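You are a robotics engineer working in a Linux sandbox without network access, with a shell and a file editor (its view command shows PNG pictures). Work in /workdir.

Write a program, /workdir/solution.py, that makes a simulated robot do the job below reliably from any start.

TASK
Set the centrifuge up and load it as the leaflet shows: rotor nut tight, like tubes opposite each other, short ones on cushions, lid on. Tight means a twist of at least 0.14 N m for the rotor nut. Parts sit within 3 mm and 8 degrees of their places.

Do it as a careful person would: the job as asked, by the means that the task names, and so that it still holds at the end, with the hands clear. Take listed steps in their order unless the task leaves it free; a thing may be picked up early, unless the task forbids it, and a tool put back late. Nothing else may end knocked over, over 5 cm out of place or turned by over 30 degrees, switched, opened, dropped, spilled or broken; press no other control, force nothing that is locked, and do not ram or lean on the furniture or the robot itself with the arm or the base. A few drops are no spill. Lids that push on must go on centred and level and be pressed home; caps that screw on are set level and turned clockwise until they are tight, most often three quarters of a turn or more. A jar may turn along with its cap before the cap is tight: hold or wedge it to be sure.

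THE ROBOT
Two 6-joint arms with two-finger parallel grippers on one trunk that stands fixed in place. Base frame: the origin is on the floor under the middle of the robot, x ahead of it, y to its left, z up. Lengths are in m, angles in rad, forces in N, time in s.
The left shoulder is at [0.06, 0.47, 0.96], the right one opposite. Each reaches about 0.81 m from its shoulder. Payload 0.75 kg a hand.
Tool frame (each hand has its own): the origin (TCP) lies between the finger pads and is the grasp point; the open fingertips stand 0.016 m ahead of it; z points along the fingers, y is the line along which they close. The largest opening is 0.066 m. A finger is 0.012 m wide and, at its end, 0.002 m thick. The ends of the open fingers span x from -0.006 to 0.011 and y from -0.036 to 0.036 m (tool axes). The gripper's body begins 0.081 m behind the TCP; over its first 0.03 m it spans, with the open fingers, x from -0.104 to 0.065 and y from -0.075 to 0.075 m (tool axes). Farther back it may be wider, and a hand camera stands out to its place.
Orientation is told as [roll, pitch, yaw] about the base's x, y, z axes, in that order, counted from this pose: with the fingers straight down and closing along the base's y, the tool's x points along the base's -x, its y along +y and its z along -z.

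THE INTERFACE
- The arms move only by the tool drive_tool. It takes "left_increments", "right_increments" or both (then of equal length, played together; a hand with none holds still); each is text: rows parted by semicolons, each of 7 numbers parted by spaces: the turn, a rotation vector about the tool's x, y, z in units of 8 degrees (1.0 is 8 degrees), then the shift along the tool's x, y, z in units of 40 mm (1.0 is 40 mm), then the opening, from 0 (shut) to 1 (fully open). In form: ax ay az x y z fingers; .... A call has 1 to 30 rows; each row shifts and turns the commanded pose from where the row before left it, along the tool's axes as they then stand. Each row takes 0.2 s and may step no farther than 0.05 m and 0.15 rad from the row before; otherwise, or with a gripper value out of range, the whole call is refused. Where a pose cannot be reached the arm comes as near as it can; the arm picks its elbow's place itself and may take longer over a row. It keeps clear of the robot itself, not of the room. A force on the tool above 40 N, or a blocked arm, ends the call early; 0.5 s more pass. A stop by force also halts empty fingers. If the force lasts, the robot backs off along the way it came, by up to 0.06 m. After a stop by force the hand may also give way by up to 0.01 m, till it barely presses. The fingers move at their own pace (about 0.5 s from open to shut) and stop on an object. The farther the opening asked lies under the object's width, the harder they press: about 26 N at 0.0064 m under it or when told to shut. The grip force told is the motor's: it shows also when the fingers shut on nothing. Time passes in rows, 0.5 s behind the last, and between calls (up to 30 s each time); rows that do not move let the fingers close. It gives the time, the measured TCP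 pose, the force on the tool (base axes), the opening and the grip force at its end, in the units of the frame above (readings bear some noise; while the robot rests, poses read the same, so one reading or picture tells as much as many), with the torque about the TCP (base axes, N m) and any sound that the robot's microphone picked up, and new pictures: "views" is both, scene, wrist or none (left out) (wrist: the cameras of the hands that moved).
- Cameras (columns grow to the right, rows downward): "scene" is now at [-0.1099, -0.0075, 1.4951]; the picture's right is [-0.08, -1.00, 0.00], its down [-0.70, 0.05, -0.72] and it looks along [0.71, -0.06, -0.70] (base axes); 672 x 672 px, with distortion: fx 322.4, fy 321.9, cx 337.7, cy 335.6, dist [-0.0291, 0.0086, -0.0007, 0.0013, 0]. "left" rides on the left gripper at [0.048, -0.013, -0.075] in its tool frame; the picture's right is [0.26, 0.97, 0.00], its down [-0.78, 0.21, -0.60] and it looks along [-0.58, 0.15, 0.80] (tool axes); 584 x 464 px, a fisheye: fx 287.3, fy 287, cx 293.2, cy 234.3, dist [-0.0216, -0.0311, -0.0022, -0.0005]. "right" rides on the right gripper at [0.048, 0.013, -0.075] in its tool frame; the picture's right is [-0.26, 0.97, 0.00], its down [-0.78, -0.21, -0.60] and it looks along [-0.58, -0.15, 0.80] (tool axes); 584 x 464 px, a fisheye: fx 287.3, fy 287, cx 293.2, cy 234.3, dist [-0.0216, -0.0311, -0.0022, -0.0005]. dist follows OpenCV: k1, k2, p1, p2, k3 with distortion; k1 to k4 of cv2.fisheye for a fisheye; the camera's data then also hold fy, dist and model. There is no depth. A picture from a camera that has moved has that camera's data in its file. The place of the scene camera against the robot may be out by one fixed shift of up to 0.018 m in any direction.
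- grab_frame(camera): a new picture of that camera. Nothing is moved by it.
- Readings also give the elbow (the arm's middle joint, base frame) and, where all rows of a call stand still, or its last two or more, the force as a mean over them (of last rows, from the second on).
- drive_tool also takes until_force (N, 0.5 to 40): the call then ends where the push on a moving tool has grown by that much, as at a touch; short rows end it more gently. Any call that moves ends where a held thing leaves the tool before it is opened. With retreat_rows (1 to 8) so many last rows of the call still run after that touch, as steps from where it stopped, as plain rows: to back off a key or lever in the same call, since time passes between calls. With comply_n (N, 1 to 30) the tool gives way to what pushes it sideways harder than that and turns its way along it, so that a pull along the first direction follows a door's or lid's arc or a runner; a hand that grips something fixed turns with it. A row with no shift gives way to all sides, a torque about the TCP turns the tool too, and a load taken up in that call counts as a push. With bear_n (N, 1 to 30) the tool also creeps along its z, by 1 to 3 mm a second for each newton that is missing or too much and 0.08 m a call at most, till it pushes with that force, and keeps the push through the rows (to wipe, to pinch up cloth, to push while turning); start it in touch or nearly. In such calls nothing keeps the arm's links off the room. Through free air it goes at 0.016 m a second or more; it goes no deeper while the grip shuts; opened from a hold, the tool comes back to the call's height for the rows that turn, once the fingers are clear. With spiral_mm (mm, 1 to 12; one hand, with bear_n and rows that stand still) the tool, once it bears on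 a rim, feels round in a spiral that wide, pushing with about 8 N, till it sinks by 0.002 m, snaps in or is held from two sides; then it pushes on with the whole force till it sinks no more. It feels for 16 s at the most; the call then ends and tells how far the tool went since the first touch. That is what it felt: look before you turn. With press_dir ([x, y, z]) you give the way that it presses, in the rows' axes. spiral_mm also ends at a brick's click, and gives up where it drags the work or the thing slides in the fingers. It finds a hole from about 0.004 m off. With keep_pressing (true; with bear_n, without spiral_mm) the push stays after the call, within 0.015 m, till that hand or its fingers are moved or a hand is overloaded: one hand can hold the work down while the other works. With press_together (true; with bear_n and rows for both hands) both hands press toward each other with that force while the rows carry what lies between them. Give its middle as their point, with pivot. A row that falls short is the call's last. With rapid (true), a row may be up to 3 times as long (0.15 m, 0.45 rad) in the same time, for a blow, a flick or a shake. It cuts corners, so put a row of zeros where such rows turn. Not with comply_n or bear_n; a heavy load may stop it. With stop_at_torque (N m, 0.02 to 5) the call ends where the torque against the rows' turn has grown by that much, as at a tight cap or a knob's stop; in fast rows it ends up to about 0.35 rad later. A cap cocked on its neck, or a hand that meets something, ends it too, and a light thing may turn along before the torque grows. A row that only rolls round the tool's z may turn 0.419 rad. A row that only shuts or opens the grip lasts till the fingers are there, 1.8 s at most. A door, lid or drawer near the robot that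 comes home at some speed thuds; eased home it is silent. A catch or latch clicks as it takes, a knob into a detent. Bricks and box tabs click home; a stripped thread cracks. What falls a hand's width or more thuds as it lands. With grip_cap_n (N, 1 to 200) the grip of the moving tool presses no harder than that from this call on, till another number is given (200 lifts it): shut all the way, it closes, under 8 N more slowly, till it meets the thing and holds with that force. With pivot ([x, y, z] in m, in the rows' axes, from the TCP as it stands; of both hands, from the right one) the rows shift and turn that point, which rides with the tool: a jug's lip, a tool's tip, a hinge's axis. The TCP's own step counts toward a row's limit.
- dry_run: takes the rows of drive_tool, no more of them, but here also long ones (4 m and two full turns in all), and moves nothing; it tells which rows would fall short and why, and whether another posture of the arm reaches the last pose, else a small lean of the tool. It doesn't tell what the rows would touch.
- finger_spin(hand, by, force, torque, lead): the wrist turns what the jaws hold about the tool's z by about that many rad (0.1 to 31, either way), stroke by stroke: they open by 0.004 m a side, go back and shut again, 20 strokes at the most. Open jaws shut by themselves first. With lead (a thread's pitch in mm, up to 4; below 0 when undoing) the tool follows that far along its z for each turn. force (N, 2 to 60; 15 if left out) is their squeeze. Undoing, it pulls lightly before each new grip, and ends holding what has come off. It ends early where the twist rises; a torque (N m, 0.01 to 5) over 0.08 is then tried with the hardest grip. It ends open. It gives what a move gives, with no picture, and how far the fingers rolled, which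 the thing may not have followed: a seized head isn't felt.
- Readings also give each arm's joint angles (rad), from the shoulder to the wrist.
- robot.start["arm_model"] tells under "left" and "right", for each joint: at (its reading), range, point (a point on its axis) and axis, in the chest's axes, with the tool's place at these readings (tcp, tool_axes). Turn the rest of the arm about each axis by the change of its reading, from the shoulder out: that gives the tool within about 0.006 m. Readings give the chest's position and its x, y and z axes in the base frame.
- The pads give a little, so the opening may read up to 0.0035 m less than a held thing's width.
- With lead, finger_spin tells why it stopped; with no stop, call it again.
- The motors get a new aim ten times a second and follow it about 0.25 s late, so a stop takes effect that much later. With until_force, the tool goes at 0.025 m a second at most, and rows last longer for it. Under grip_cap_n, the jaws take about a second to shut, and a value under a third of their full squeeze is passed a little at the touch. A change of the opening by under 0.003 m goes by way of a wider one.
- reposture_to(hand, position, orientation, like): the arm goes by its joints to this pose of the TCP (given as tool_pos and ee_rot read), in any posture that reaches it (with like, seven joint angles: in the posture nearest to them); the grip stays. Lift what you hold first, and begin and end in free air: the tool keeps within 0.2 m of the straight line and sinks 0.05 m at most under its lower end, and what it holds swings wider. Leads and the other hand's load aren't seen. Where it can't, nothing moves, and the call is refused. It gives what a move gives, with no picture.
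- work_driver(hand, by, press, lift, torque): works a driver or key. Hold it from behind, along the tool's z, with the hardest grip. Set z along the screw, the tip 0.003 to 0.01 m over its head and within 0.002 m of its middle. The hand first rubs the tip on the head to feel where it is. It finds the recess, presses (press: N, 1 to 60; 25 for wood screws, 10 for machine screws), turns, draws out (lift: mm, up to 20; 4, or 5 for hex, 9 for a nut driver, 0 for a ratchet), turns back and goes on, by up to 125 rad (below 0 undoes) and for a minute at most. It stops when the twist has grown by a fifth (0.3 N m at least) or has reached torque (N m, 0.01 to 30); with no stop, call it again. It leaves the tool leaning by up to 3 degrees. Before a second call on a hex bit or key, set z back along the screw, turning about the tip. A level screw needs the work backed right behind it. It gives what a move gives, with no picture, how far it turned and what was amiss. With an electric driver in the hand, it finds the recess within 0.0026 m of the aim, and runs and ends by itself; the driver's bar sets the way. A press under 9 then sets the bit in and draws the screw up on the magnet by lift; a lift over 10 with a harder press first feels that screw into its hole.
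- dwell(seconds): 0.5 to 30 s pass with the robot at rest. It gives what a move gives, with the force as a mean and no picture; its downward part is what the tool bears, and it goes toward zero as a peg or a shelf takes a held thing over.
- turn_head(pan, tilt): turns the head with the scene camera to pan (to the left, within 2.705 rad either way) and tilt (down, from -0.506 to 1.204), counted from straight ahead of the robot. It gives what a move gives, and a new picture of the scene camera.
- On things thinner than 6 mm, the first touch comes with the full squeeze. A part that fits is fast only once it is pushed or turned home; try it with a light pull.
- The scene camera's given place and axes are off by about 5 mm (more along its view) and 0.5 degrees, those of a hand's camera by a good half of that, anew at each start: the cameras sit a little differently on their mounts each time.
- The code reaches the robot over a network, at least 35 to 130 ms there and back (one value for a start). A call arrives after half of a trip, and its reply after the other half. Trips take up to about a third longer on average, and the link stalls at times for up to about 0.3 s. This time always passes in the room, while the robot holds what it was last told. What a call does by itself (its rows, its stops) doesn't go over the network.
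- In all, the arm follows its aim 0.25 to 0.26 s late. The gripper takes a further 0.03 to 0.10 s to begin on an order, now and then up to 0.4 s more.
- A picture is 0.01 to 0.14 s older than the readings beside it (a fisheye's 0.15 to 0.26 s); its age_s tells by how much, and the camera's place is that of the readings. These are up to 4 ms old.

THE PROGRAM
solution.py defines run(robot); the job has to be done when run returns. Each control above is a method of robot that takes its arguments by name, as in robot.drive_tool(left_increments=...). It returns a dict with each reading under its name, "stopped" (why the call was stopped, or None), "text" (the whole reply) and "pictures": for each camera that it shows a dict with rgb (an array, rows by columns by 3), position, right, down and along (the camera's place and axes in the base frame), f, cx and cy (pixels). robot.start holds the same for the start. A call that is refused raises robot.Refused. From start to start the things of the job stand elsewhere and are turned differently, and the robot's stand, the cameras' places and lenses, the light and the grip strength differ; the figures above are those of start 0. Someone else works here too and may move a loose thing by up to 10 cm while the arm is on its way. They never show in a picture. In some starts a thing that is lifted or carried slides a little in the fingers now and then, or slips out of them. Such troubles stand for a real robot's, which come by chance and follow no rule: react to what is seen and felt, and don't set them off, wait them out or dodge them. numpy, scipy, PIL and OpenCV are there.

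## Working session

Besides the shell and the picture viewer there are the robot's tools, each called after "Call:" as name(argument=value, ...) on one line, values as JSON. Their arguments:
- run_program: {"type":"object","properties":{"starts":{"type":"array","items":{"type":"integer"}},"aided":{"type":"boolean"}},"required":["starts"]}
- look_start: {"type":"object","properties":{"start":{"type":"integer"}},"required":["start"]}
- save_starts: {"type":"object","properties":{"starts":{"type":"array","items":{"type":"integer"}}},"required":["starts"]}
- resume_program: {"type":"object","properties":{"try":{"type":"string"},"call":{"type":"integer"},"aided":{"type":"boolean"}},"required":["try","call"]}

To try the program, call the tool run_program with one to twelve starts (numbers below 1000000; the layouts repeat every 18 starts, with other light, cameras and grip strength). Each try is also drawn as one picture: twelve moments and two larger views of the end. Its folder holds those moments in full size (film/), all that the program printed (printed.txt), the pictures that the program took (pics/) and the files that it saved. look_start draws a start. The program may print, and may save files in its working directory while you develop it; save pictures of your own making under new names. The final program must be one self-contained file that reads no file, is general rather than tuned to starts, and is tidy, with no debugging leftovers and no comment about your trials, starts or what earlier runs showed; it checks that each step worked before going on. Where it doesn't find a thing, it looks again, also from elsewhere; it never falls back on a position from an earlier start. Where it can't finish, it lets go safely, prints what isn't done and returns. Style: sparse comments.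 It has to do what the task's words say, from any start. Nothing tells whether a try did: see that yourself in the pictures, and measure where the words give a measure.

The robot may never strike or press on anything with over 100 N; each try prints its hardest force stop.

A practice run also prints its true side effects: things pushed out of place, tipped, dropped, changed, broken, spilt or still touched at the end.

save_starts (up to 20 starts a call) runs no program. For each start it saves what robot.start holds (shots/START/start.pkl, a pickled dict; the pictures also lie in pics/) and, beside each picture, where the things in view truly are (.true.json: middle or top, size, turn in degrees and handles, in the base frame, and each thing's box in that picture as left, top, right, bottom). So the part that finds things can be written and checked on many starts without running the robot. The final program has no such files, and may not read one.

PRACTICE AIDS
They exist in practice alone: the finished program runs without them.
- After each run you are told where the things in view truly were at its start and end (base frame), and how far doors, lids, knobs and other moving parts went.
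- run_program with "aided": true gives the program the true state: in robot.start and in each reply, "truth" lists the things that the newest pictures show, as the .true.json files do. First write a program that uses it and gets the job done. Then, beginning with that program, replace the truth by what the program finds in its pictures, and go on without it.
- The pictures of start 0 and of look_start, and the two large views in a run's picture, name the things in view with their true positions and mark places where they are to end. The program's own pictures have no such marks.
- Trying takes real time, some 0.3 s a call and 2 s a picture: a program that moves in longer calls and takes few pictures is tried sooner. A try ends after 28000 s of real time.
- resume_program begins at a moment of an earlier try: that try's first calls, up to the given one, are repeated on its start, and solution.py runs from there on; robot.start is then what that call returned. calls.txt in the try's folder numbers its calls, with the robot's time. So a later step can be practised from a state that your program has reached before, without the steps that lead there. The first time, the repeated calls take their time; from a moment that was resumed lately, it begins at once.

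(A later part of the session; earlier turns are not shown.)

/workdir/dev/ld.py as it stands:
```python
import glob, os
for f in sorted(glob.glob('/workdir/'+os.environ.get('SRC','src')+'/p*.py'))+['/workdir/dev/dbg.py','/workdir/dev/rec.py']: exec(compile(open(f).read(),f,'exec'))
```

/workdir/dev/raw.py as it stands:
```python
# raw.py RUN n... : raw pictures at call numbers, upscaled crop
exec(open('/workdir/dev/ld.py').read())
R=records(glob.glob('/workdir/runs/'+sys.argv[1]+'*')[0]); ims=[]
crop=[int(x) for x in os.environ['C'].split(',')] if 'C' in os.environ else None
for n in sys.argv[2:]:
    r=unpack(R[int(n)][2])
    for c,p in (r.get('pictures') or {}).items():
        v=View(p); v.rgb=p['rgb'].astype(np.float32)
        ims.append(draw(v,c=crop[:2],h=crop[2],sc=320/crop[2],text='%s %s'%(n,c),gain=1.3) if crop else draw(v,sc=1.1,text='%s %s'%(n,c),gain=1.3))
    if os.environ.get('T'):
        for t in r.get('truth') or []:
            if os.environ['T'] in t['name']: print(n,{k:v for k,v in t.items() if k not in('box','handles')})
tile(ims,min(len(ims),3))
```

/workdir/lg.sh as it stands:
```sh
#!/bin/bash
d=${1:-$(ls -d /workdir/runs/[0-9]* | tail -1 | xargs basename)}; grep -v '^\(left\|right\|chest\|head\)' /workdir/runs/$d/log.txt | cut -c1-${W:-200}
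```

```bash
cd /workdir; ./lg.sh 031_start71 | sed 's/np.float64//g' | grep -vE 'bearing|push| part ' | cut -c1-220; ./lg.sh 031_start58 | sed 's/np.float64//g' | grep -E 'room|options|TROUBLE|hunted|gone| new |TEXT|  grip ' | cut -c1-200 | head -70
```

```text
 60  327 machine [  0.    0.   -5.5 440.3  71.5 740. ] [array([ 0.1, -2. , -0.1]), array([-0.1,  2. ,  0. ])]
 60  327 snapshot 328
 60  330 room [('sleeve', [23.8, 7.2, 4.1, 4.1, 4.1]), ('rotor nut', [63.9, 45.5, 24.9, 7.3, 4.7])]
 60  338 slide left 2.1 [139.  -80.3   7.3 409.4 128.3 820.3] [0.65 0.57 1.61 0.42 0.85 2.49]
 61  361 slide right 2.8 [-106.5 -106.5  -10.4  412.9   13.2  818.8] [0.76 0.95 0.94 0.6  1.16 2.12]
 97  429 relocate 1.0 [  1.8  -1.7   2.7 -71.9  -3.4   0.9]
 99  442 far sleeve right 0.88 0.95 105 [ -1.3   1.9  -0.1 662.8  -8.8 736. ] [ 4.5  1.5 -2.2]
 99  442   grip inf [ -0.   50.   -0.  -43.8   0.  -28.4] [  0.53   1.71 -13.74   2.44   2.5    2.1 ]
 99  442 TROUBLE no grip was found on the sleeve
 99  442 TROUBLE no hand can get at the sleeve
 99  443 TROUBLE no hand can get at the sleeve
 99  443 TROUBLE no hand can get at the sleeve
 99  443 NOT DONE finding the things no hand can get at the sleeve
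 99  443 end: 99 calls 27 pics, 443 s, 343 s waiting
 59  313 room [('sleeve', [4.4, 4.4, 3.0])]
 59  315 options damper ring [0.4  0.56 0.74] [((0.1), 'l', 'damper ring', [0.439, 0.071, 0.782])]
 61  344   grip 0.1 [  22.8 -173.5   -1.     4.3    0.    18.9] [-0.25  0.41  2.17 -0.02  0.46  0.04]
 96  422 options rotor [0.45 0.38 0.74] [((0.1), 'l', 'rotor', [0.439, 0.071, 0.792])]
 98  430   grip 0.1 [ -45.3 -169.2    2.     6.7    0.    45.4] [ 0.22  0.44  1.95  0.06  0.67 -0.41]
106  449 TEXT left stopped in row 10 (left hand): the held thing left the tool; the commanded pose is now the measured one ['heard: thud', 'stopped in row 10 (left hand): the held thing left the tool;
108  451 TROUBLE the rotor slipped out of the fingers
110  456 hunted rotor 1 [  0.   -0.4  -8.6 466.1 323.  744.4] ((0.9373701154217995), (0.8872727272727273))
110  456 options rotor [0.47 0.32 0.74] [((0.1), 'l', 'rotor', [0.439, 0.071, 0.792])]
112  464   grip 0.1 [ -45.3 -169.2    2.     6.7    0.    45.4] [ 0.34  0.52  1.8   0.04  0.74 -0.35]
144  529 options rotor nut [0.3  0.25 0.75] [((0.2), 'l', 'rotor nut', [0.439, 0.071, 0.84])]
146  537   grip 1.3 [   0.  -180.    -0.     3.7    0.    22.5] [0.7  0.37 2.21 0.1  0.53 0.63]
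148  543   grip 4.0 [-83.3 144.3 -11.    0.9   0.   22.1] [0.55 0.39 2.23 0.55 0.57 1.12]
150  549   grip 3.3 [-85.6 148.2  -7.5   1.8   0.   22.3] [0.62 0.38 2.21 0.35 0.56 1.37]
291 1045 options sleeve [0.66 0.36 0.74] [((0.1), 'l', 'sleeve', [0.372, 0.026, 0.778])]
293 1055   grip 0.1 [   0.  -155.    -0.    29.9    0.    67.7] [ 0.22  0.81  1.21 -0.14  0.69  0.32]
323 1118 options sleeve [0.65 0.3  0.74] [((0.1), 'l', 'sleeve', [0.506, 0.116, 0.778])]
325 1126   grip 0.1 [ -20.3 -153.8    4.5   29.9    0.    67.7] [ 0.28  0.82  1.19 -0.01  0.68  0.04]
355 1196 options sleeve [0.64 0.18 0.74] [((0.3), 'l', 'sleeve', [0.431, 0.151, 0.778])]
357 1204   grip 0.3 [ -58.  -140.    15.5   34.7    0.    65.2] [ 0.41  0.92  1.04  0.28  0.71 -0.53]
387 1272 options sleeve [0.27 0.37 0.74] [((0.4), 'l', 'sleeve', [0.513, 0.038, 0.778])]
389 1281   grip 0.4 [-159.8  -66.2   21.    19.7    0.    71.4] [ 0.25  0.08  2.47  0.33  0.75 -2.36]
420 1366 options sleeve [0.76 0.43 0.74] [((0.7), 'l', 'sleeve', [0.366, 0.105, 0.778])]
422 1375   grip 0.8 [   0.  -140.    -0.    43.6   -0.    59. ] [ 0.06  1.05  0.85 -0.07  0.55  0.13]
461 1477 options sleeve [ 0.65 -0.02  0.74] [((4.5), 'r', 'sleeve', [0.444, -0.01, 0.778])]
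463 1485   grip 46.6 [132.9  55.1  69.2 -47.1  -0.   47.1] [0.62 1.17 0.73 0.4  0.33 2.65]
463 1485 TROUBLE no grip was found on the sleeve
463 1493 options sleeve [ 0.66 -0.01  0.74] [((46.6), 'r', 'sleeve', [0.444, -0.01, 0.778]), ((49.5), 'r', 'sleeve', [0.351, -0.029, 0.841]), (inf, None, 'sleeve', None)]
463 1493 TROUBLE no hand can get at the sleeve
465 1503 hunted sleeve 1 [ -0.2  -0.2  -0.  651.7 -15.4 736.1] ((0.8313421673952086), (0.9191919191919192))
465 1509 options sleeve [ 0.65 -0.01  0.74] [((14.3), 'r', 'sleeve', [0.444, -0.01, 0.778]), ((17.0), 'r', 'sleeve', [0.339, 0.159, 0.841]), (inf, None, 'sleeve', None)]
467 1519   grip 30.2 [  32.6 -121.6  -17.    54.5   -0.    47.1] [ 0.69  1.19  0.69 -0.37  0.35  0.44]
473 1542 TROUBLE the fingers missed the sleeve
479 1557 hunted sleeve 2 [  0.2  -0.5  -0.  650.7 -16.6 738.9] ((1.2499879571197994), (0.8697916666666666))
479 1562 options sleeve [ 0.65 -0.02  0.74] [((5.3), 'r', 'sleeve', [0.444, -0.01, 0.778]), ((8.4), 'r', 'sleeve', [0.351, -0.029, 0.841])]
482 1576   grip 31.2 [  48.6 -117.3  -25.3   54.5   -0.    47.1] [ 0.61  1.18  0.71  0.44  0.33 -0.53]
514 1705 options cushion [0.47 0.22 0.74] [((1.1), 'l', 'cushion', [0.505, 0.116, 0.78])]
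517 1722   grip 1.1 [-122.  -122.    10.7    6.7    0.    28.2] [ 0.49  0.67  1.6   0.21  0.8  -1.21]
543 1803 options cushion [0.29 0.42 0.74] [((1.1), 'l', 'cushion', [0.374, 0.026, 0.78])]
545 1813   grip 1.1 [-151.1  -87.3   13.2    6.7   -0.    28.2] [ 0.06  0.22  2.49  0.34  0.53 -2.34]
570 1892 options green tube [ 0.63 -0.28  0.74] [((0.3), 'r', 'green tube', [0.496, 0.11, 0.797])]
573 1906   grip 0.3 [  21.6 -163.7   -2.8   18.1   -0.    65.3] [0.31 0.84 1.13 0.   0.88 0.03]
601 1977 options purple tube [ 0.56 -0.2   0.74] [((0.3), 'r', 'purple tube', [0.511, 0.037, 0.78])]
603 1988   grip 0.4 [  37.7 -140.8  -11.9   47.1    0.    73.5] [ 0.48  0.62  1.55  0.14  0.43 -0.15]
633 2085 options yellow tube [ 0.57 -0.14  0.74] [((0.4), 'r', 'yellow tube', [0.431, 0.15, 0.78])]
635 2096   grip 0.4 [  40.3 -150.3   -8.9   35.7    0.    80.1] [ 0.56  0.68  1.45  0.04  0.44 -0.02]
667 2192 options purple tube [ 0.57 -0.27  0.74] [((0.6), 'r', 'purple tube', [0.367, 0.103, 0.78])]
669 2200   grip 0.6 [ -71.6 -124.    26.1   52.4    0.    69.5] [ 0.58  0.86  1.11 -0.59  1.3   1.8 ]
676 2215 TROUBLE the purple tube could not be held over its place
689 2249 options purple tube [ 0.33 -0.41  0.74] [((0.6), 'r', 'purple tube', [0.367, 0.103, 0.78])]
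691 2255   grip 0.7 [ -88.3 -115.    32.1   52.4   -0.    69.5] [ 0.71  0.32  2.3  -0.79  1.08  2.61]
693 2260 TROUBLE the purple tube is not where it was
697 2269 hunted purple tube 1 [  63.3   54.4  -82.8  335.2 -394.   726.4] ((0.660783068329338), (0.7195121951219512))
697 2272 options purple tube [ 0.34 -0.39  0.73] [((0.5), 'r', 'purple tube', [0.367, 0.103, 0.78])]
698 2277 TEXT right stopped in row 12 (right hand): the force on the tool passed its limit at 40 N (the readings are from after the stop); the commanded pose is now the measured one ['stops so far: 1,
702 2281 TEXT right stopped in row 3 (right hand): the force on the tool passed its limit at 40 N (the readings are from after the stop); the commanded pose is now the measured one ['stops so far: 2, 
706 2287 TEXT right stopped in row 3 (right hand): the force on the tool passed its limit at 40 N (the readings are from after the stop); the commanded pose is now the measured one ['stops so far: 3, 
709 2290 TROUBLE the right arm was stopped on its way
709 2292 options purple tube [ 0.34 -0.39  0.73] [((0.5), 'r', 'purple tube', [0.367, 0.103, 0.78])]
710 2295 TEXT right stopped in row 3 (right hand): the force on the tool passed its limit at 40 N (the readings are from after the stop); the commanded pose is now the measured one ['stops so far: 4, 
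714 2299 TEXT right stopped in row 3 (right hand): the force on the tool passed its limit at 40 N (the readings are from after the stop); the commanded pose is now the measured one ['stops so far: 5, 
718 2304 TEXT right stopped in row 3 (right hand): the force on the tool passed its limit at 40 N (the readings are from after the stop); the commanded pose is now the measured one ['stops so far: 6, 
721 2307 TROUBLE the right arm was stopped on its way
721 2308 options purple tube [ 0.34 -0.39  0.73] [((0.5), 'r', 'purple tube', [0.367, 0.103, 0.78])]
722 2312 TEXT right stopped in row 3 (right hand): the force on the tool passed its limit at 40 N (the readings are from after the stop); the commanded pose is now the measured one ['stops so far: 7, 
726 2316 TEXT right stopped in row 3 (right hand): the force on the tool passed its limit at 40 N (the readings are from after the stop); the commanded pose is now the measured one ['stops so far: 8, 
730 2320 TEXT right stopped in row 3 (right hand): the force on the tool passed its limit at 40 N (the readings are from after the stop); the commanded pose is now the measured one ['stops so far: 9, 
733 2323 TROUBLE the right arm was stopped on its way
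733 2325 options purple tube [ 0.34 -0.39  0.73] [((0.5), 'r', 'purple tube', [0.367, 0.103, 0.78])]
734 2329 TEXT right stopped in row 3 (right hand): the force on the tool passed its limit at 40 N (the readings are from after the stop); the commanded pose is now the measured one ['stops so far: 10,
```

```bash
cd /workdir; ./lg.sh 031_start58 | sed 's/np.float64//g' | awk '$1>=667 && $1<=699' | cut -c1-170; T=purple python3 dev/raw.py 031_start58 669 671 679 691 693 697 | cut -c1-200
```

```text
667 2189   anchor casi right 0.98 63 [-0.2  0.1 -0.1  1.2 -0.  -1.9]
667 2189   anchor casi left 1.0 110 [-0.1 -0.1  0.   0.2 -0.5 -0. ]
667 2189   track 0.86 [58, 64] [-0.4 -0.1  0.4  0.  -0.2  0.5] 32.3
667 2189   anchor land right 0.94 122 [ 0.2 -0.1 -0.2  0.5  0.4  0.1]
667 2190   anchor land left 0.93 139 [-0.  -0.1  0.1  0.3 -0.1 -0. ]
667 2190   after 0.94 [34, 34] [-0.3 -0.  -0.  -1.9 -1.4 -0.1] [-1.87 -1.02 -0.1 ]
667 2190 snapshot 2190
667 2192 options purple tube [ 0.57 -0.27  0.74] [((0.6), 'r', 'purple tube', [0.367, 0.103, 0.78])]
669 2200   tray 0.59 [ 0.   0.   0.3  3.5 -2.1  0. ]
669 2200 far purple tube right 0.74 0.84 87 [   4.2    4.6   -0.4  559.4 -267.1  740.1] [-13.6   5.7   0.4]
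669 2200   grip 0.6 [ -71.6 -124.    26.1   52.4    0.    69.5] [ 0.58  0.86  1.11 -0.59  1.3   1.8 ]
671 2206   near 0.73 83 [  6.6 -11.8   2.1] [  -7.5   -1.9    0.3  566.  -278.9  742.2]
671 2206    settle [ -0.1   0.1  -0.2 -18.8  -1.6 -20.1] [0.8 0.2 1.6]
672 2208    settle [ -0.4  -0.    0.1  -8.7   1.4 -15.1] [1.2 0.4 1.3]
673 2208    settle [ 0.2 -0.1  0.2 -3.5 -1.1 -4.7] [ 0.8 -0.1  0.9]
674 2209    settle [-0.4  0.1  0.  -0.2  1.  -1.2] [0.2 0.4 0.4]
675 2211   shut 14.6 [ 0.4 -0.1  0.   0.  -1.   1.1]
676 2215 TROUBLE the purple tube could not be held over its place
677 2217 place purple tube 0.2 [ 0.5   0.15  2.23 -0.44  1.04  2.35]
681 2233   held 0.78 [66, 66] [ 0.7 -0.9 -0.3 -0.2 -0.5  0.1] to seat [ -1.4   0.8 -29.3  -3.1  -2.   21.5]
681 2233    lower [-1.5  0.4] [-3.1 -2.  21.5] [-0.1  0.3  2.4] 0
682 2236    lower [-0.4  0.1] [ 0.3 -0.8 15.1] [0.3 0.3 2.5] 0
683 2237    lower [-0.2 -0.1] [-0.3 -0.1  8.8] [ 0.5 -0.1  2.4] 0
684 2239    lower [0.  0.1] [ 0.1 -0.1  2.3] [1.1 0.2 2.3] 0
685 2240    lower [0.1 0.1] [ 0.4  0.3 -1.9] [-0.6  0.4  8.4] 0
686 2241    lower [ 0.2 -0.1] [ 2.1 -0.  -2.1] [-2.9  0.6 19.4] 3
689 2249 options purple tube [ 0.33 -0.41  0.74] [((0.6), 'r', 'purple tube', [0.367, 0.103, 0.78])]
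691 2255 far purple tube right 0.39 0.01 85 [  -4.4   -2.6   -0.2  331.8 -418.6  738.5] [-0.6 -9.3 -1.5]
691 2255   grip 0.7 [ -88.3 -115.    32.1   52.4   -0.    69.5] [ 0.71  0.32  2.3  -0.79  1.08  2.61]
693 2260   near 0.22 85 [ 0.1 -0.6 -1.5] [  -4.4   -6.2    1.2  332.  -419.2  737. ]
693 2260 TROUBLE the purple tube is not where it was
697 2269 hunted purple tube 1 [  63.3   54.4  -82.8  335.2 -394.   726.4] ((0.660783068329338), (0.7195121951219512))
697 2272 options purple tube [ 0.34 -0.39  0.73] [((0.5), 'r', 'purple tube', [0.367, 0.103, 0.78])]
698 2277 TEXT right stopped in row 12 (right hand): the force on the tool passed its limit at 40 N (the readings are from after the stop); the commanded pose is now the m
669 {'name': 'purple-capped tube', 'centre': [0.565, -0.268, 0.785], 'size': [0.016, 0.016, 0.083], 'yaw': -89.0, 'tilt': 0, 'foot_top_z': [0.744, 0.827]}
669 {'name': 'purple-capped tube', 'centre': [0.492, 0.047, 0.815], 'size': [0.016, 0.016, 0.083], 'yaw': -43.0, 'tilt': 30, 'foot_top_z': [0.775, 0.856]}
671 {'name': 'purple-capped tube', 'centre': [0.565, -0.268, 0.785], 'size': [0.016, 0.016, 0.083], 'yaw': -89.0, 'tilt': 0, 'foot_top_z': [0.744, 0.827]}
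671 {'name': 'purple-capped tube', 'centre': [0.492, 0.047, 0.815], 'size': [0.016, 0.016, 0.083], 'yaw': -43.0, 'tilt': 30, 'foot_top_z': [0.775, 0.856]}
679 {'name': 'purple-capped tube', 'centre': [0.333, -0.405, 0.921], 'size': [0.016, 0.016, 0.083], 'yaw': -119.0, 'tilt': 7, 'foot_top_z': [0.879, 0.964]}
679 {'name': 'purple-capped tube', 'centre': [0.492, 0.047, 0.815], 'size': [0.016, 0.016, 0.083], 'yaw': -43.0, 'tilt': 30, 'foot_top_z': [0.775, 0.856]}
691 {'name': 'purple-capped tube', 'centre': [0.331, -0.431, 0.747], 'size': [0.016, 0.016, 0.083], 'yaw': 177.0, 'tilt': 88, 'foot_top_z': [0.736, 0.759]}
691 {'name': 'purple-capped tube', 'centre': [0.492, 0.047, 0.815], 'size': [0.016, 0.016, 0.083], 'yaw': -43.0, 'tilt': 30, 'foot_top_z': [0.775, 0.856]}
693 {'name': 'purple-capped tube', 'centre': [0.331, -0.431, 0.747], 'size': [0.016, 0.016, 0.083], 'yaw': 177.0, 'tilt': 88, 'foot_top_z': [0.736, 0.759]}
693 {'name': 'purple-capped tube', 'centre': [0.492, 0.047, 0.815], 'size': [0.016, 0.016, 0.083], 'yaw': -43.0, 'tilt': 30, 'foot_top_z': [0.775, 0.856]}
697 {'name': 'purple-capped tube', 'centre': [0.331, -0.431, 0.747], 'size': [0.016, 0.016, 0.083], 'yaw': 177.0, 'tilt': 88, 'foot_top_z': [0.736, 0.759]}
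697 {'name': 'purple-capped tube', 'centre': [0.492, 0.047, 0.815], 'size': [0.016, 0.016, 0.083], 'yaw': -43.0, 'tilt': 30, 'foot_top_z': [0.775, 0.856]}
```

View /workdir/v/a.png

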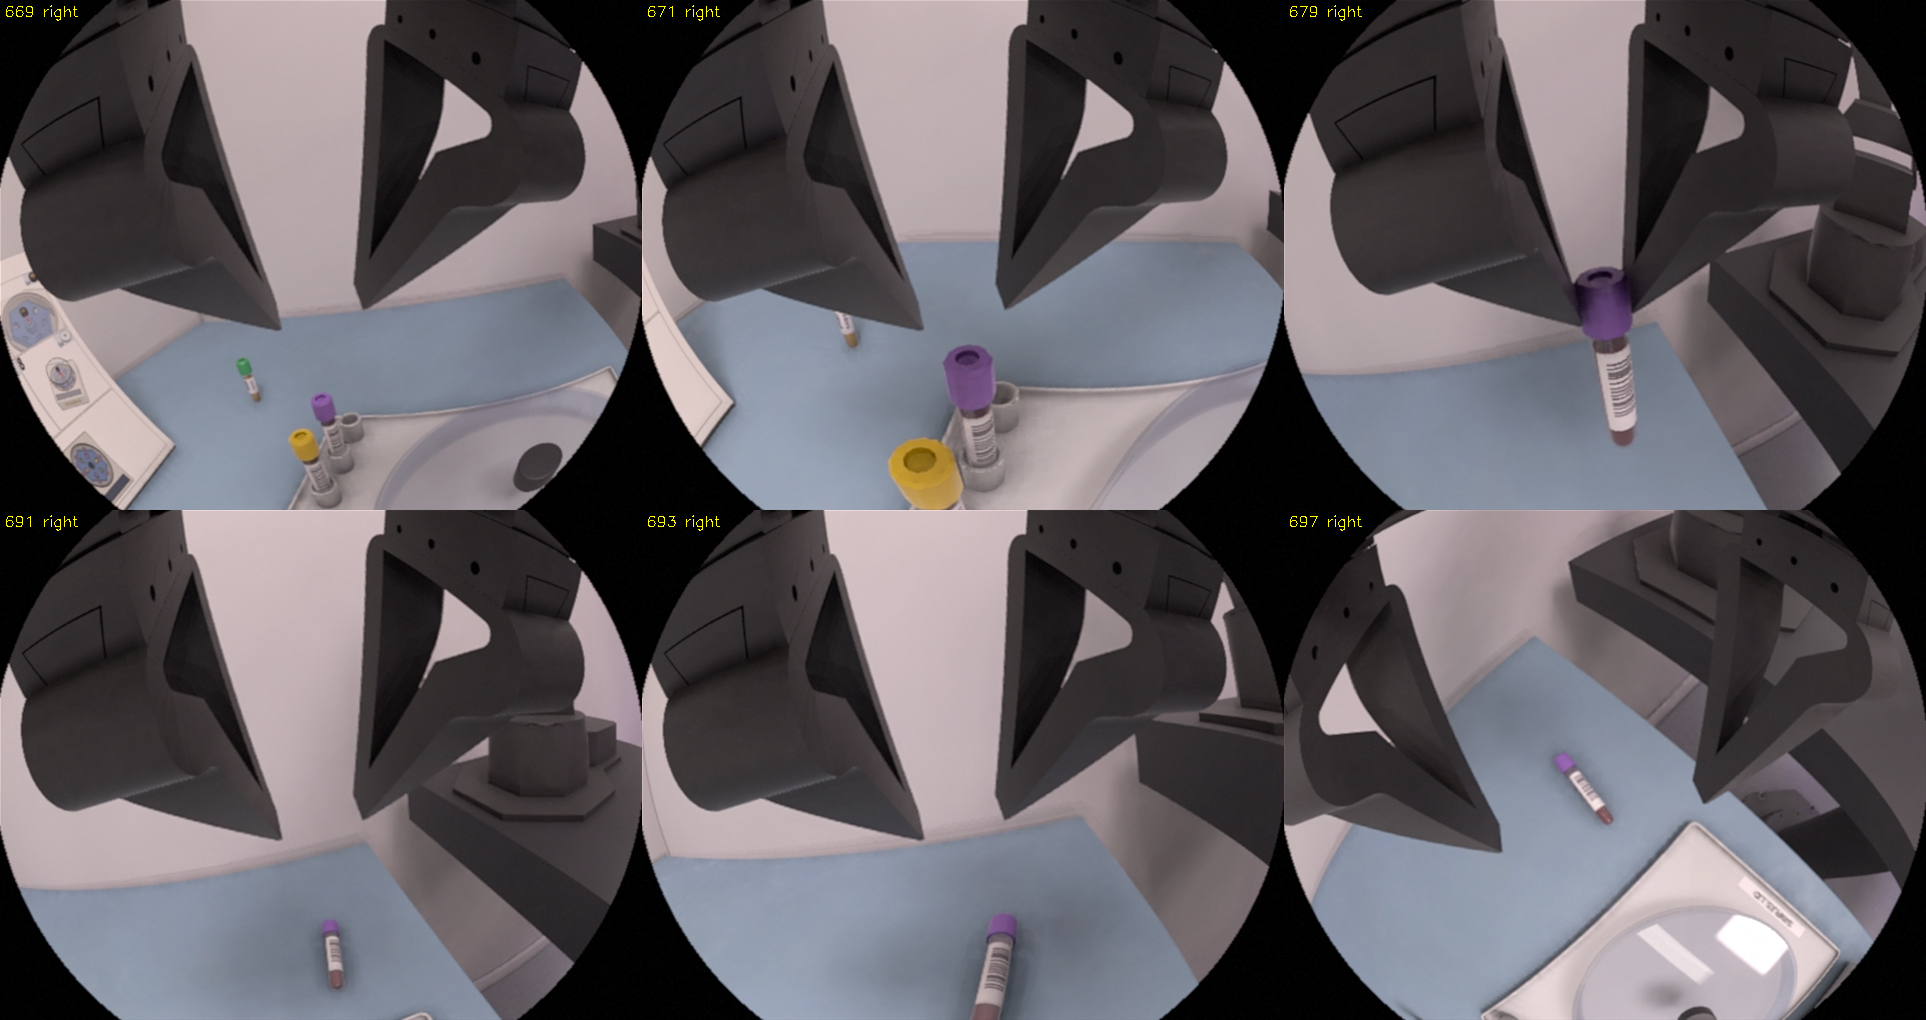

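```bash
cd /workdir && wc -l src/*.py && cat src/p1_geom.py src/p2_vision.py
```

```text
   141 src/p1_geom.py
   267 src/p2_vision.py
   231 src/p3_things.py
   208 src/p4_arm.py
   158 src/p5_bench.py
   298 src/p6_plan.py
   286 src/p7_see.py
   307 src/p8_job.py
   209 src/p9_job.py
  2105 total
"""Sets up and loads a bench centrifuge with two arms and their hand cameras.

Poses are 4x4 matrices in the base frame. A part's origin is the middle of its foot, its z runs up its axis.
"""
import copy
import itertools

import cv2
import numpy as np
from scipy.optimize import least_squares, linear_sum_assignment
from scipy.spatial.distance import cdist
from scipy.spatial.transform import Rotation

MM = 0.001
DEG = np.pi / 180
TABLE = 0.74
UP = np.array([0.0, 0.0, 1.0])


class Trouble(Exception):
    """A step that did not work out."""


class Missing(Exception):
    """A thing that no search has turned up."""


# ---------------------------------------------------------------- poses

def move(x, y=None, z=None):
    v = np.asarray(x, float) if y is None else np.stack(np.broadcast_arrays(x, y, z), -1)
    T = np.tile(np.eye(4), v.shape[:-1] + (1, 1))
    T[..., :3, 3] = v
    return T


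def turn(i, j, angle):
    T = np.tile(np.eye(4), np.shape(angle) + (1, 1))
    T[..., i, i] = T[..., j, j] = np.cos(angle)
    T[..., j, i] = np.sin(angle)
    T[..., i, j] = -T[..., j, i]
    return T


def rx(angle):
    return turn(1, 2, angle)


def ry(angle):
    return turn(2, 0, angle)


def rz(angle):
    return turn(0, 1, angle)


def inv(T):
    return np.linalg.inv(T)


def pos(T):
    return T[..., :3, 3]


def axis(T):
    return T[..., :3, 2]


def norm(v):
    return np.linalg.norm(v, axis=-1)


def unit(v):
    return np.asarray(v, float) / (norm(v)[..., None] + 1e-12)


def wrap(angle, period=2 * np.pi):
    return (angle + period / 2) % period - period / 2


def carry(T, points):
    return np.asarray(points, float) @ np.swapaxes(T[..., :3, :3], -1, -2) + (T[..., None, :3, 3] if T.ndim > 2 else pos(T))


def twist(v):
    T = move(v[3:])
    T[:3, :3] = cv2.Rodrigues(np.array(v[:3], float))[0]
    return T


def untwist(T):
    return np.concatenate([Rotation.from_matrix(T[..., :3, :3]).as_rotvec(), pos(T)], -1)


def heading(T):
    return np.arctan2(T[1, 0], T[0, 0])


def along(point, direction):
    """The pose at a point with its z along a direction and its y level."""
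    d = unit(direction)
    return move(point) @ rz(np.arctan2(d[1], d[0])) @ ry(np.arccos(np.clip(d[2], -1, 1)))


def aim(azimuth, tilt):
    """Fingers pointing down, then tilted toward an azimuth; the hand camera is on the low side."""
    return rz(azimuth) @ ry(np.pi - np.asarray(tilt, float))


# ---------------------------------------------------------------- kinematics

SHOULDER = {'left': np.array([0.06, 0.47, 0.96]), 'right': np.array([0.06, -0.47, 0.96])}
MIRROR = {'left': -1, 'right': 1}
UPPER, FORE, HAND = np.array([0.05955, 0, 0.3]), 0.3, 0.1997
CRANK = np.arctan2(UPPER[0], UPPER[2])
LOW = np.array([-2.9, -1.7, CRANK + 0.1, -2.9, 0.15, -2.93])
HIGH = np.array([2.9, 1.19, 2.9, 2.9, 2.15, 2.93])


def forward(side, q):
    m, q = MIRROR[side], np.moveaxis(np.asarray(q, float), -1, 0)
    return (move(SHOULDER[side]) @ rz(m * q[0]) @ ry(q[1]) @ move(UPPER) @ ry(q[2]) @ move(0, 0, FORE)
            @ rz(m * q[3]) @ ry(q[4]) @ rz(m * q[5]) @ move(0, 0, HAND))


def inverse(side, T):
    """Joint angles for a pose; out of reach, the elbow's angle goes on falling below its limit."""
    m, upper = MIRROR[side], norm(UPPER)
    d = pos(T) - HAND * axis(T) - SHOULDER[side]
    c = (norm(d) ** 2 - upper ** 2 - FORE ** 2) / (2 * upper * FORE)
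    bend = np.arccos(np.clip(c, -1, 1))
    pan = np.arctan2(d[..., 1], d[..., 0])
    lift = (np.arctan2(norm(d[..., :2]), d[..., 2]) - CRANK
            - np.arctan2(FORE * np.sin(bend), upper + FORE * np.cos(bend)))
    W = ry(-lift - bend - CRANK) @ rz(-pan) @ T
    return np.stack([m * pan, lift, bend + CRANK - 5 * np.maximum(c - 1, 0), m * np.arctan2(W[..., 1, 2], W[..., 0, 2]),
                     np.arccos(np.clip(W[..., 2, 2], -1, 1)), m * np.arctan2(W[..., 2, 1], -W[..., 2, 0])], -1)


def slack(q):
    return np.minimum(q - LOW, HIGH - q).min(-1)


# ---------------------------------------------------------------- outlines
# An outline has a row for each point: place, direction of travel, and the mix of log colours that is higher on its left.

ANY, DARK = np.zeros(3), np.full(3, -1 / 3)
RED, BLUE, ORANGE = np.array([1, -1, 0]), np.array([-0.5, -0.5, 1]), np.array([1, 0, -1])
YELLOW, PURPLE, GREEN = np.array([0.5, 0.5, -1]), np.array([0.5, -1, 0.5]), np.array([-0.5, 1, -0.5])


def hoop(radius, z, count, colour):
    a = np.arange(count) * 2 * np.pi / count
    c, s, o = np.cos(a), np.sin(a), np.zeros(count)
    return np.column_stack([radius * c, radius * s, o + z, -s, c, o, np.tile(colour, (count, 1))])


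def line(a, b, count, colour):
    a, b, t = np.array(a, float), np.array(b, float), (np.arange(count)[:, None] + 0.5) / count
    return np.column_stack([a + t * (b - a), np.tile([*unit(b - a), *colour], (count, 1))])


def placed(T, outline):
    return np.column_stack([carry(T, outline[:, :3]), outline[:, 3:6] @ T[:3, :3].T, outline[:, 6:]])


def behind(points, eye, radius, z0, z1):
    """Which points an upright cylinder at the origin hides from the eye."""
    P = points[:, :3]
    d = eye - P
    t = (np.array([[z0], [z1]]) - P[:, 2]) / np.where(abs(d[:, 2]) < 1e-9, 1e-9, d[:, 2])
    enter, leave = np.clip(t.min(0), 0, 1), np.clip(t.max(0), 0, 1)
    nearest = np.clip(-(P[:, :2] * d[:, :2]).sum(1) / ((d[:, :2] ** 2).sum(1) + 1e-12), enter, leave)
    return (leave > enter) & (norm(P[:, :2] + nearest[:, None] * d[:, :2]) < radius)


def seen_through(points, eye, radius, z):
    P = points[:, :3]
    crossing = P + ((z - P[:, 2]) / (eye[2] - P[:, 2]))[:, None] * (eye - P)
    return norm(crossing[:, :2]) < radius


def cylinder(eye, radius, z0, z1, colour):
    count = int(np.clip(radius / 0.0004, 20, 60))
    top, foot = hoop(radius, z1, count, colour), hoop(radius, z0, count, colour)
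    foot[:, 3:6] *= -1
    rims = []
    for rim, faces_eye in ((top, eye[2] > z1), (foot, eye[2] < z0)):
        rim[:, 3:6] *= 1 if faces_eye else -1
        rims.append(rim[(rim[:, :2] @ eye[:2] < radius ** 2) == faces_eye])
    away = norm(eye[:2])
    if away > 1.3 * radius:
        for sign, za, zb in ((1, z0, z1), (-1, z1, z0)):
            a = np.arctan2(eye[1], eye[0]) + sign * np.arccos(radius / away)
            x, y = radius * np.cos(a), radius * np.sin(a)
            rims.append(line([x, y, za], [x, y, zb], int((z1 - z0) / 0.003) + 2, colour))
    return np.vstack(rims)


def stack(cylinders, marks=()):
    """The outline of cylinders on one axis, with rings marked on their top faces."""
    def outline(eye):
        found = []
        for i, piece in enumerate(cylinders):
            E = cylinder(eye, *piece)
            for radius, z0, z1, _ in cylinders[:i] + cylinders[i + 1:]:
                E = E[~behind(E, eye, radius + 0.3 * MM, z0 - 0.3 * MM, z1 + 0.3 * MM)]
            found.append(E)
        found += [hoop(radius, z, 20, colour) for radius, z, colour in marks if eye[2] - z > 0.35 * norm(eye)]
        return np.vstack(found)
    return outline


# ---------------------------------------------------------------- pictures

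class Blob:
    """The middle and the half axes of a convex patch in a picture."""

    def __init__(self, points):
        m = cv2.moments(cv2.convexHull(np.asarray(points, np.float32)))
        self.area = m['m00'] + 1e-9
        self.middle = np.array([m['m10'], m['m01']]) / self.area
        values, vectors = np.linalg.eigh(np.array([[m['mu20'], m['mu11']], [m['mu11'], m['mu02']]]) / self.area)
        self.axes = vectors * (2 * np.sqrt(abs(values))) @ vectors.T


class View:
    def __init__(self, picture, white=1.0):
        self.rgb = cv2.GaussianBlur(picture['rgb'].astype(np.float32) / np.float32(white), (0, 0), 0.7)
        self.size = np.array(self.rgb.shape[1::-1])
        self.fisheye, self.k = picture['model'] == 'fisheye', np.array(picture['dist'], float)
        self.f, self.c = np.array([picture['f'], picture['fy']]), np.array([picture['cx'], picture['cy']])
        u, _, vt = np.linalg.svd(np.column_stack([picture['right'], picture['down'], picture['along']]))
        self.T = move(picture['position'])
        self.T[:3, :3] = u @ vt
        self.blind = np.ones(self.rgb.shape[:2], np.uint8)
        self.blind[3:-3, 3:-3] = 0
        if self.fisheye:
            rows, columns = np.indices(self.blind.shape)
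            self.blind[np.hypot(columns - self.c[0], rows - self.c[1]) > 280] = 1
        self.slopes, self.patches = None, {}

    def lens(self, X):
        k = self.k
        if self.fisheye:
            r = np.hypot(X[..., 0], X[..., 1]) + 1e-12
            t = np.minimum(np.arctan2(r, X[..., 2]), 1.3)
            return X[..., :2] * (t * np.polyval([*k[::-1], 1], t * t) / r)[..., None] * self.f + self.c
        x, y = np.moveaxis(np.clip(X[..., :2] / np.maximum(X[..., 2:], 1e-3), -2, 2), -1, 0)
        r2 = x * x + y * y
        d = np.polyval([k[4], k[1], k[0], 1], r2)
        return np.stack([x * d + 2 * k[2] * x * y + k[3] * (r2 + 2 * x * x),
                         y * d + 2 * k[3] * x * y + k[2] * (r2 + 2 * y * y)], -1) * self.f + self.c

    def project(self, points):
        return self.lens((points - pos(self.T)) @ self.T[:3, :3])

    def ray(self, uv):
        m = (np.asarray(uv, float) - self.c) / self.f
        guess = m.copy()
        for _ in range(10):
            r = norm(guess)[..., None] + 1e-12
            X = np.concatenate([guess * np.sin(r) / r, np.cos(r)] if self.fisheye else [guess, r * 0 + 1], -1)
            guess = guess + m - (self.lens(X) - self.c) / self.f
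        return unit(X) @ self.T[:3, :3].T

    def on_level(self, uv, z):
        d = self.ray(uv)
        return pos(self.T) + d * ((z - self.T[2, 3]) / np.minimum(d[..., 2:], -1e-3))

    def at(self, image, uv):
        i = np.clip(np.rint(uv).astype(int), 0, self.size - 1)
        return image[i[..., 1], i[..., 0]]

    def paint(self, image, hulls, grow=0):
        for points in hulls:
            hull = cv2.convexHull(np.rint(self.project(points) * 8).astype(np.int32))
            cv2.fillConvexPoly(image, hull, 1, shift=3)
            if grow:
                cv2.polylines(image, [hull], True, 1, 2 * grow + 1, shift=3)
        return image

    def mask(self, hue):
        """Where the picture has a hue (in degrees from red toward blue) or, for None, is black."""
        log = np.log(self.rgb + 14)
        strength, angle = cv2.cartToPolar(log[..., 0] - log[..., 1], log[..., 2] - log[..., 1])
        if hue is None:
            grey, width = cv2.max(cv2.max(self.rgb[..., 0], self.rgb[..., 1]), self.rgb[..., 2]), 31 if self.fisheye else 7
            around = cv2.morphologyEx(cv2.resize(grey, None, fx=0.25, fy=0.25), cv2.MORPH_CLOSE, np.ones((width, width)))
            grey = grey / np.clip(cv2.resize(around, tuple(self.size)), 1, 170)
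            found = (grey < 0.5) & (strength < 0.3) & (self.blind == 0)
            labels = cv2.connectedComponents(found.astype(np.uint8))[1]
            return (np.bincount(labels[found & (grey < 0.36)], minlength=labels.max() + 1) > 1)[labels]
        return (np.cos(angle - hue * DEG) > np.cos(22 * DEG)) & (strength > (0.42 if hue > 90 else 0.27)) & (self.blind == 0)

    def blobs(self, hue):
        if hue not in self.patches:
            contours = cv2.findContours(self.mask(hue).astype(np.uint8), cv2.RETR_LIST, cv2.CHAIN_APPROX_SIMPLE)[0]
            self.patches[hue] = [Blob((c + [[0.4, 0], [-0.4, 0], [0, 0.4], [0, -0.4]]).reshape(-1, 2))
                                 for c in contours if cv2.contourArea(c, True) < -5]
        return self.patches[hue]

    def normals(self, E):
        uv = self.project(E[:, :3])
        t = unit(self.project(E[:, :3] + 1e-4 * E[:, 3:6]) - uv)
        return uv, np.column_stack([-t[:, 1], t[:, 0]])

    def outline(self, shape, T):
        E = placed(T, shape(carry(inv(T), pos(self.T))))
        return E[self.at(self.blind, self.project(E[:, :3])) == 0]

    def without(self, hulls):
        """The same picture, blind where some things stand in the way."""
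        view = copy.copy(self)
        view.blind, view.slopes, view.patches = self.paint(self.blind.copy(), hulls, 2), None, {}
        return view

    def snap(self, uv, normal, colour, span):
        """The offset along each normal to the nearest strong edge of the right kind, and whether there is one."""
        s = np.arange(-span - 2.5, span + 2.51, 0.5)
        where = (uv[:, None] + s[:, None] * normal[:, None]).astype(np.float32)
        rgb = cv2.remap(self.rgb, where, None, cv2.INTER_CUBIC, borderMode=cv2.BORDER_REPLICATE)
        log = np.log(np.maximum(rgb, 0) + 14)
        fall, s, i = log[:, :-2] - log[:, 2:], s[1:-1], np.arange(len(uv))
        fall = np.where(colour.any(1)[:, None], (fall * colour[:, None]).sum(2), abs(fall).mean(2))
        peak, inner = np.zeros_like(fall), fall[:, 3:-3]
        peak[:, 3:-3] = inner * ((inner >= fall[:, 4:-2]) & (inner >= fall[:, 2:-4]))
        j = np.clip((np.minimum(peak, 0.2) * np.exp(-0.75 * (s / span) ** 2)).argmax(1), 3, len(s) - 4)
        strong, steep = peak[i, j] > 0.03, norm(rgb[:, 2:] - rgb[:, :-2])
        j += np.stack([steep[i, j + k] for k in range(-2, 3)]).argmax(0) - 2
        a, b, c = steep[i, j - 1], steep[i, j], steep[i, j + 1]
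        offset = s[j] + 0.5 * np.clip(0.5 * (a - c) / np.minimum(a - 2 * b + c, -1e-6), -1, 1)
        return offset, strong & (self.at(self.blind, uv + offset[:, None] * normal) == 0)

    def agreement(self, E, motions, by_length):
        """How well an outline lies on blurred edges of the picture after each of many rigid motions.

        By length, each pixel of the outline gains on an edge and loses off one."""
        if self.slopes is None:
            log = cv2.GaussianBlur(np.log(self.rgb + 14), (0, 0), 2.0 if self.fisheye else 1.2)
            self.slopes = np.stack(np.gradient(log, axis=(1, 0)), 2) * (self.blind == 0)[..., None, None]
        points = carry(motions, E[:, :3])
        uv = self.project(points)
        run = self.project(points + 1e-4 * (carry(motions, E[:, 3:6]) - pos(motions)[:, None])) - uv
        slope, t = self.at(self.slopes, uv), unit(run)
        fall = slope[..., 0, :] * t[..., 1:] - slope[..., 1, :] * t[..., :1]
        fall = np.where(E[:, 6:].any(1), (fall * E[:, 6:]).sum(-1), abs(fall).mean(-1) * (1 if by_length else 0.6))
        if by_length:
            return ((0.08 * np.tanh(fall / 0.08) - 0.02) * norm(run) / 0.3).sum(1)
        return np.clip(fall, -0.04, 0.06).sum(1)


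def grid(*ranges):
    """All twists made of the given values for the three turns and three shifts."""
    v = np.array(list(itertools.product(*map(np.atleast_1d, ranges))), float)
    T = move(v[:, 3:])
    T[:, :3, :3] = Rotation.from_rotvec(v[:, :3]).as_matrix()
    return T


def steps(reach, step):
    return np.arange(-round(reach / step), round(reach / step) + 1) * step


def search(views, shape, T, twists, about=None, sigma=None):
    """The best of many poses round a given one; with sigma, far ones must earn their distance."""
    about = T if about is None else about
    if not views:
        return T
    motions = about @ twists @ inv(about)
    outlines = [view.outline(shape, T) for view in views]
    stride = 1 + sum(map(len, outlines)) // 130 if len(motions) > 2000 and sigma is None else 1
    score = np.concatenate([sum(view.agreement(E[::stride], motions[i:i + 1000], sigma is not None) for view, E in zip(views, outlines))
                            for i in range(0, len(motions), 1000)])
    if sigma is not None:
        score -= 0.07 * ((untwist(twists) / sigma) ** 2).sum(1)
    return motions[score.argmax()] @ T


def fit(views, shape, T, sigma, about=None, spans=(6, 4, 3, 2, 2), prior=None):
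    """Moves a shape onto the edges in the pictures. Returns its pose and the share of its outline that was matched."""
    prior = T if prior is None else prior
    about = prior if about is None else about
    sigma, rest = np.maximum(sigma, 1e-6), inv(about) @ prior
    x, matched = untwist(inv(about) @ T @ inv(rest)), 0.0
    for span in spans:
        T = about @ twist(x) @ rest
        nudges = np.array([about @ twist(x + d) @ rest @ inv(T) for d in 1e-5 * np.eye(6)])
        J, r, visible = [np.zeros((0, 6))], [np.zeros(0)], 0
        for view in views:
            E = view.outline(shape, T)
            if len(E):
                uv, normal = view.normals(E)
                offset, found = view.snap(uv, normal, E[:, 6:], span)
                J.append(((view.project(carry(nudges, E[:, :3])) - uv) * normal).sum(2).T[found] / 1e-5)
                r.append(offset[found])
                visible += len(E)
        J, r, d = np.vstack(J), np.concatenate(r), np.zeros(6)
        for k in range(6):
            w = 4 / (1 + ((J @ d - r) / max(0.7, span / (1 + k / 2))) ** 2) ** 2
            d = np.linalg.solve(J.T @ (J * w[:, None]) + np.diag(sigma ** -2), J.T @ (w * r) - x / sigma ** 2)
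        x = x + d
        matched = (abs(J @ d - r) < 1).sum() / max(visible, 15)
    return about @ twist(x) @ rest, matched


def spread(turns, shifts):
    return np.concatenate([np.broadcast_to(turns, 3) * DEG, np.broadcast_to(shifts, 3) * MM])
```

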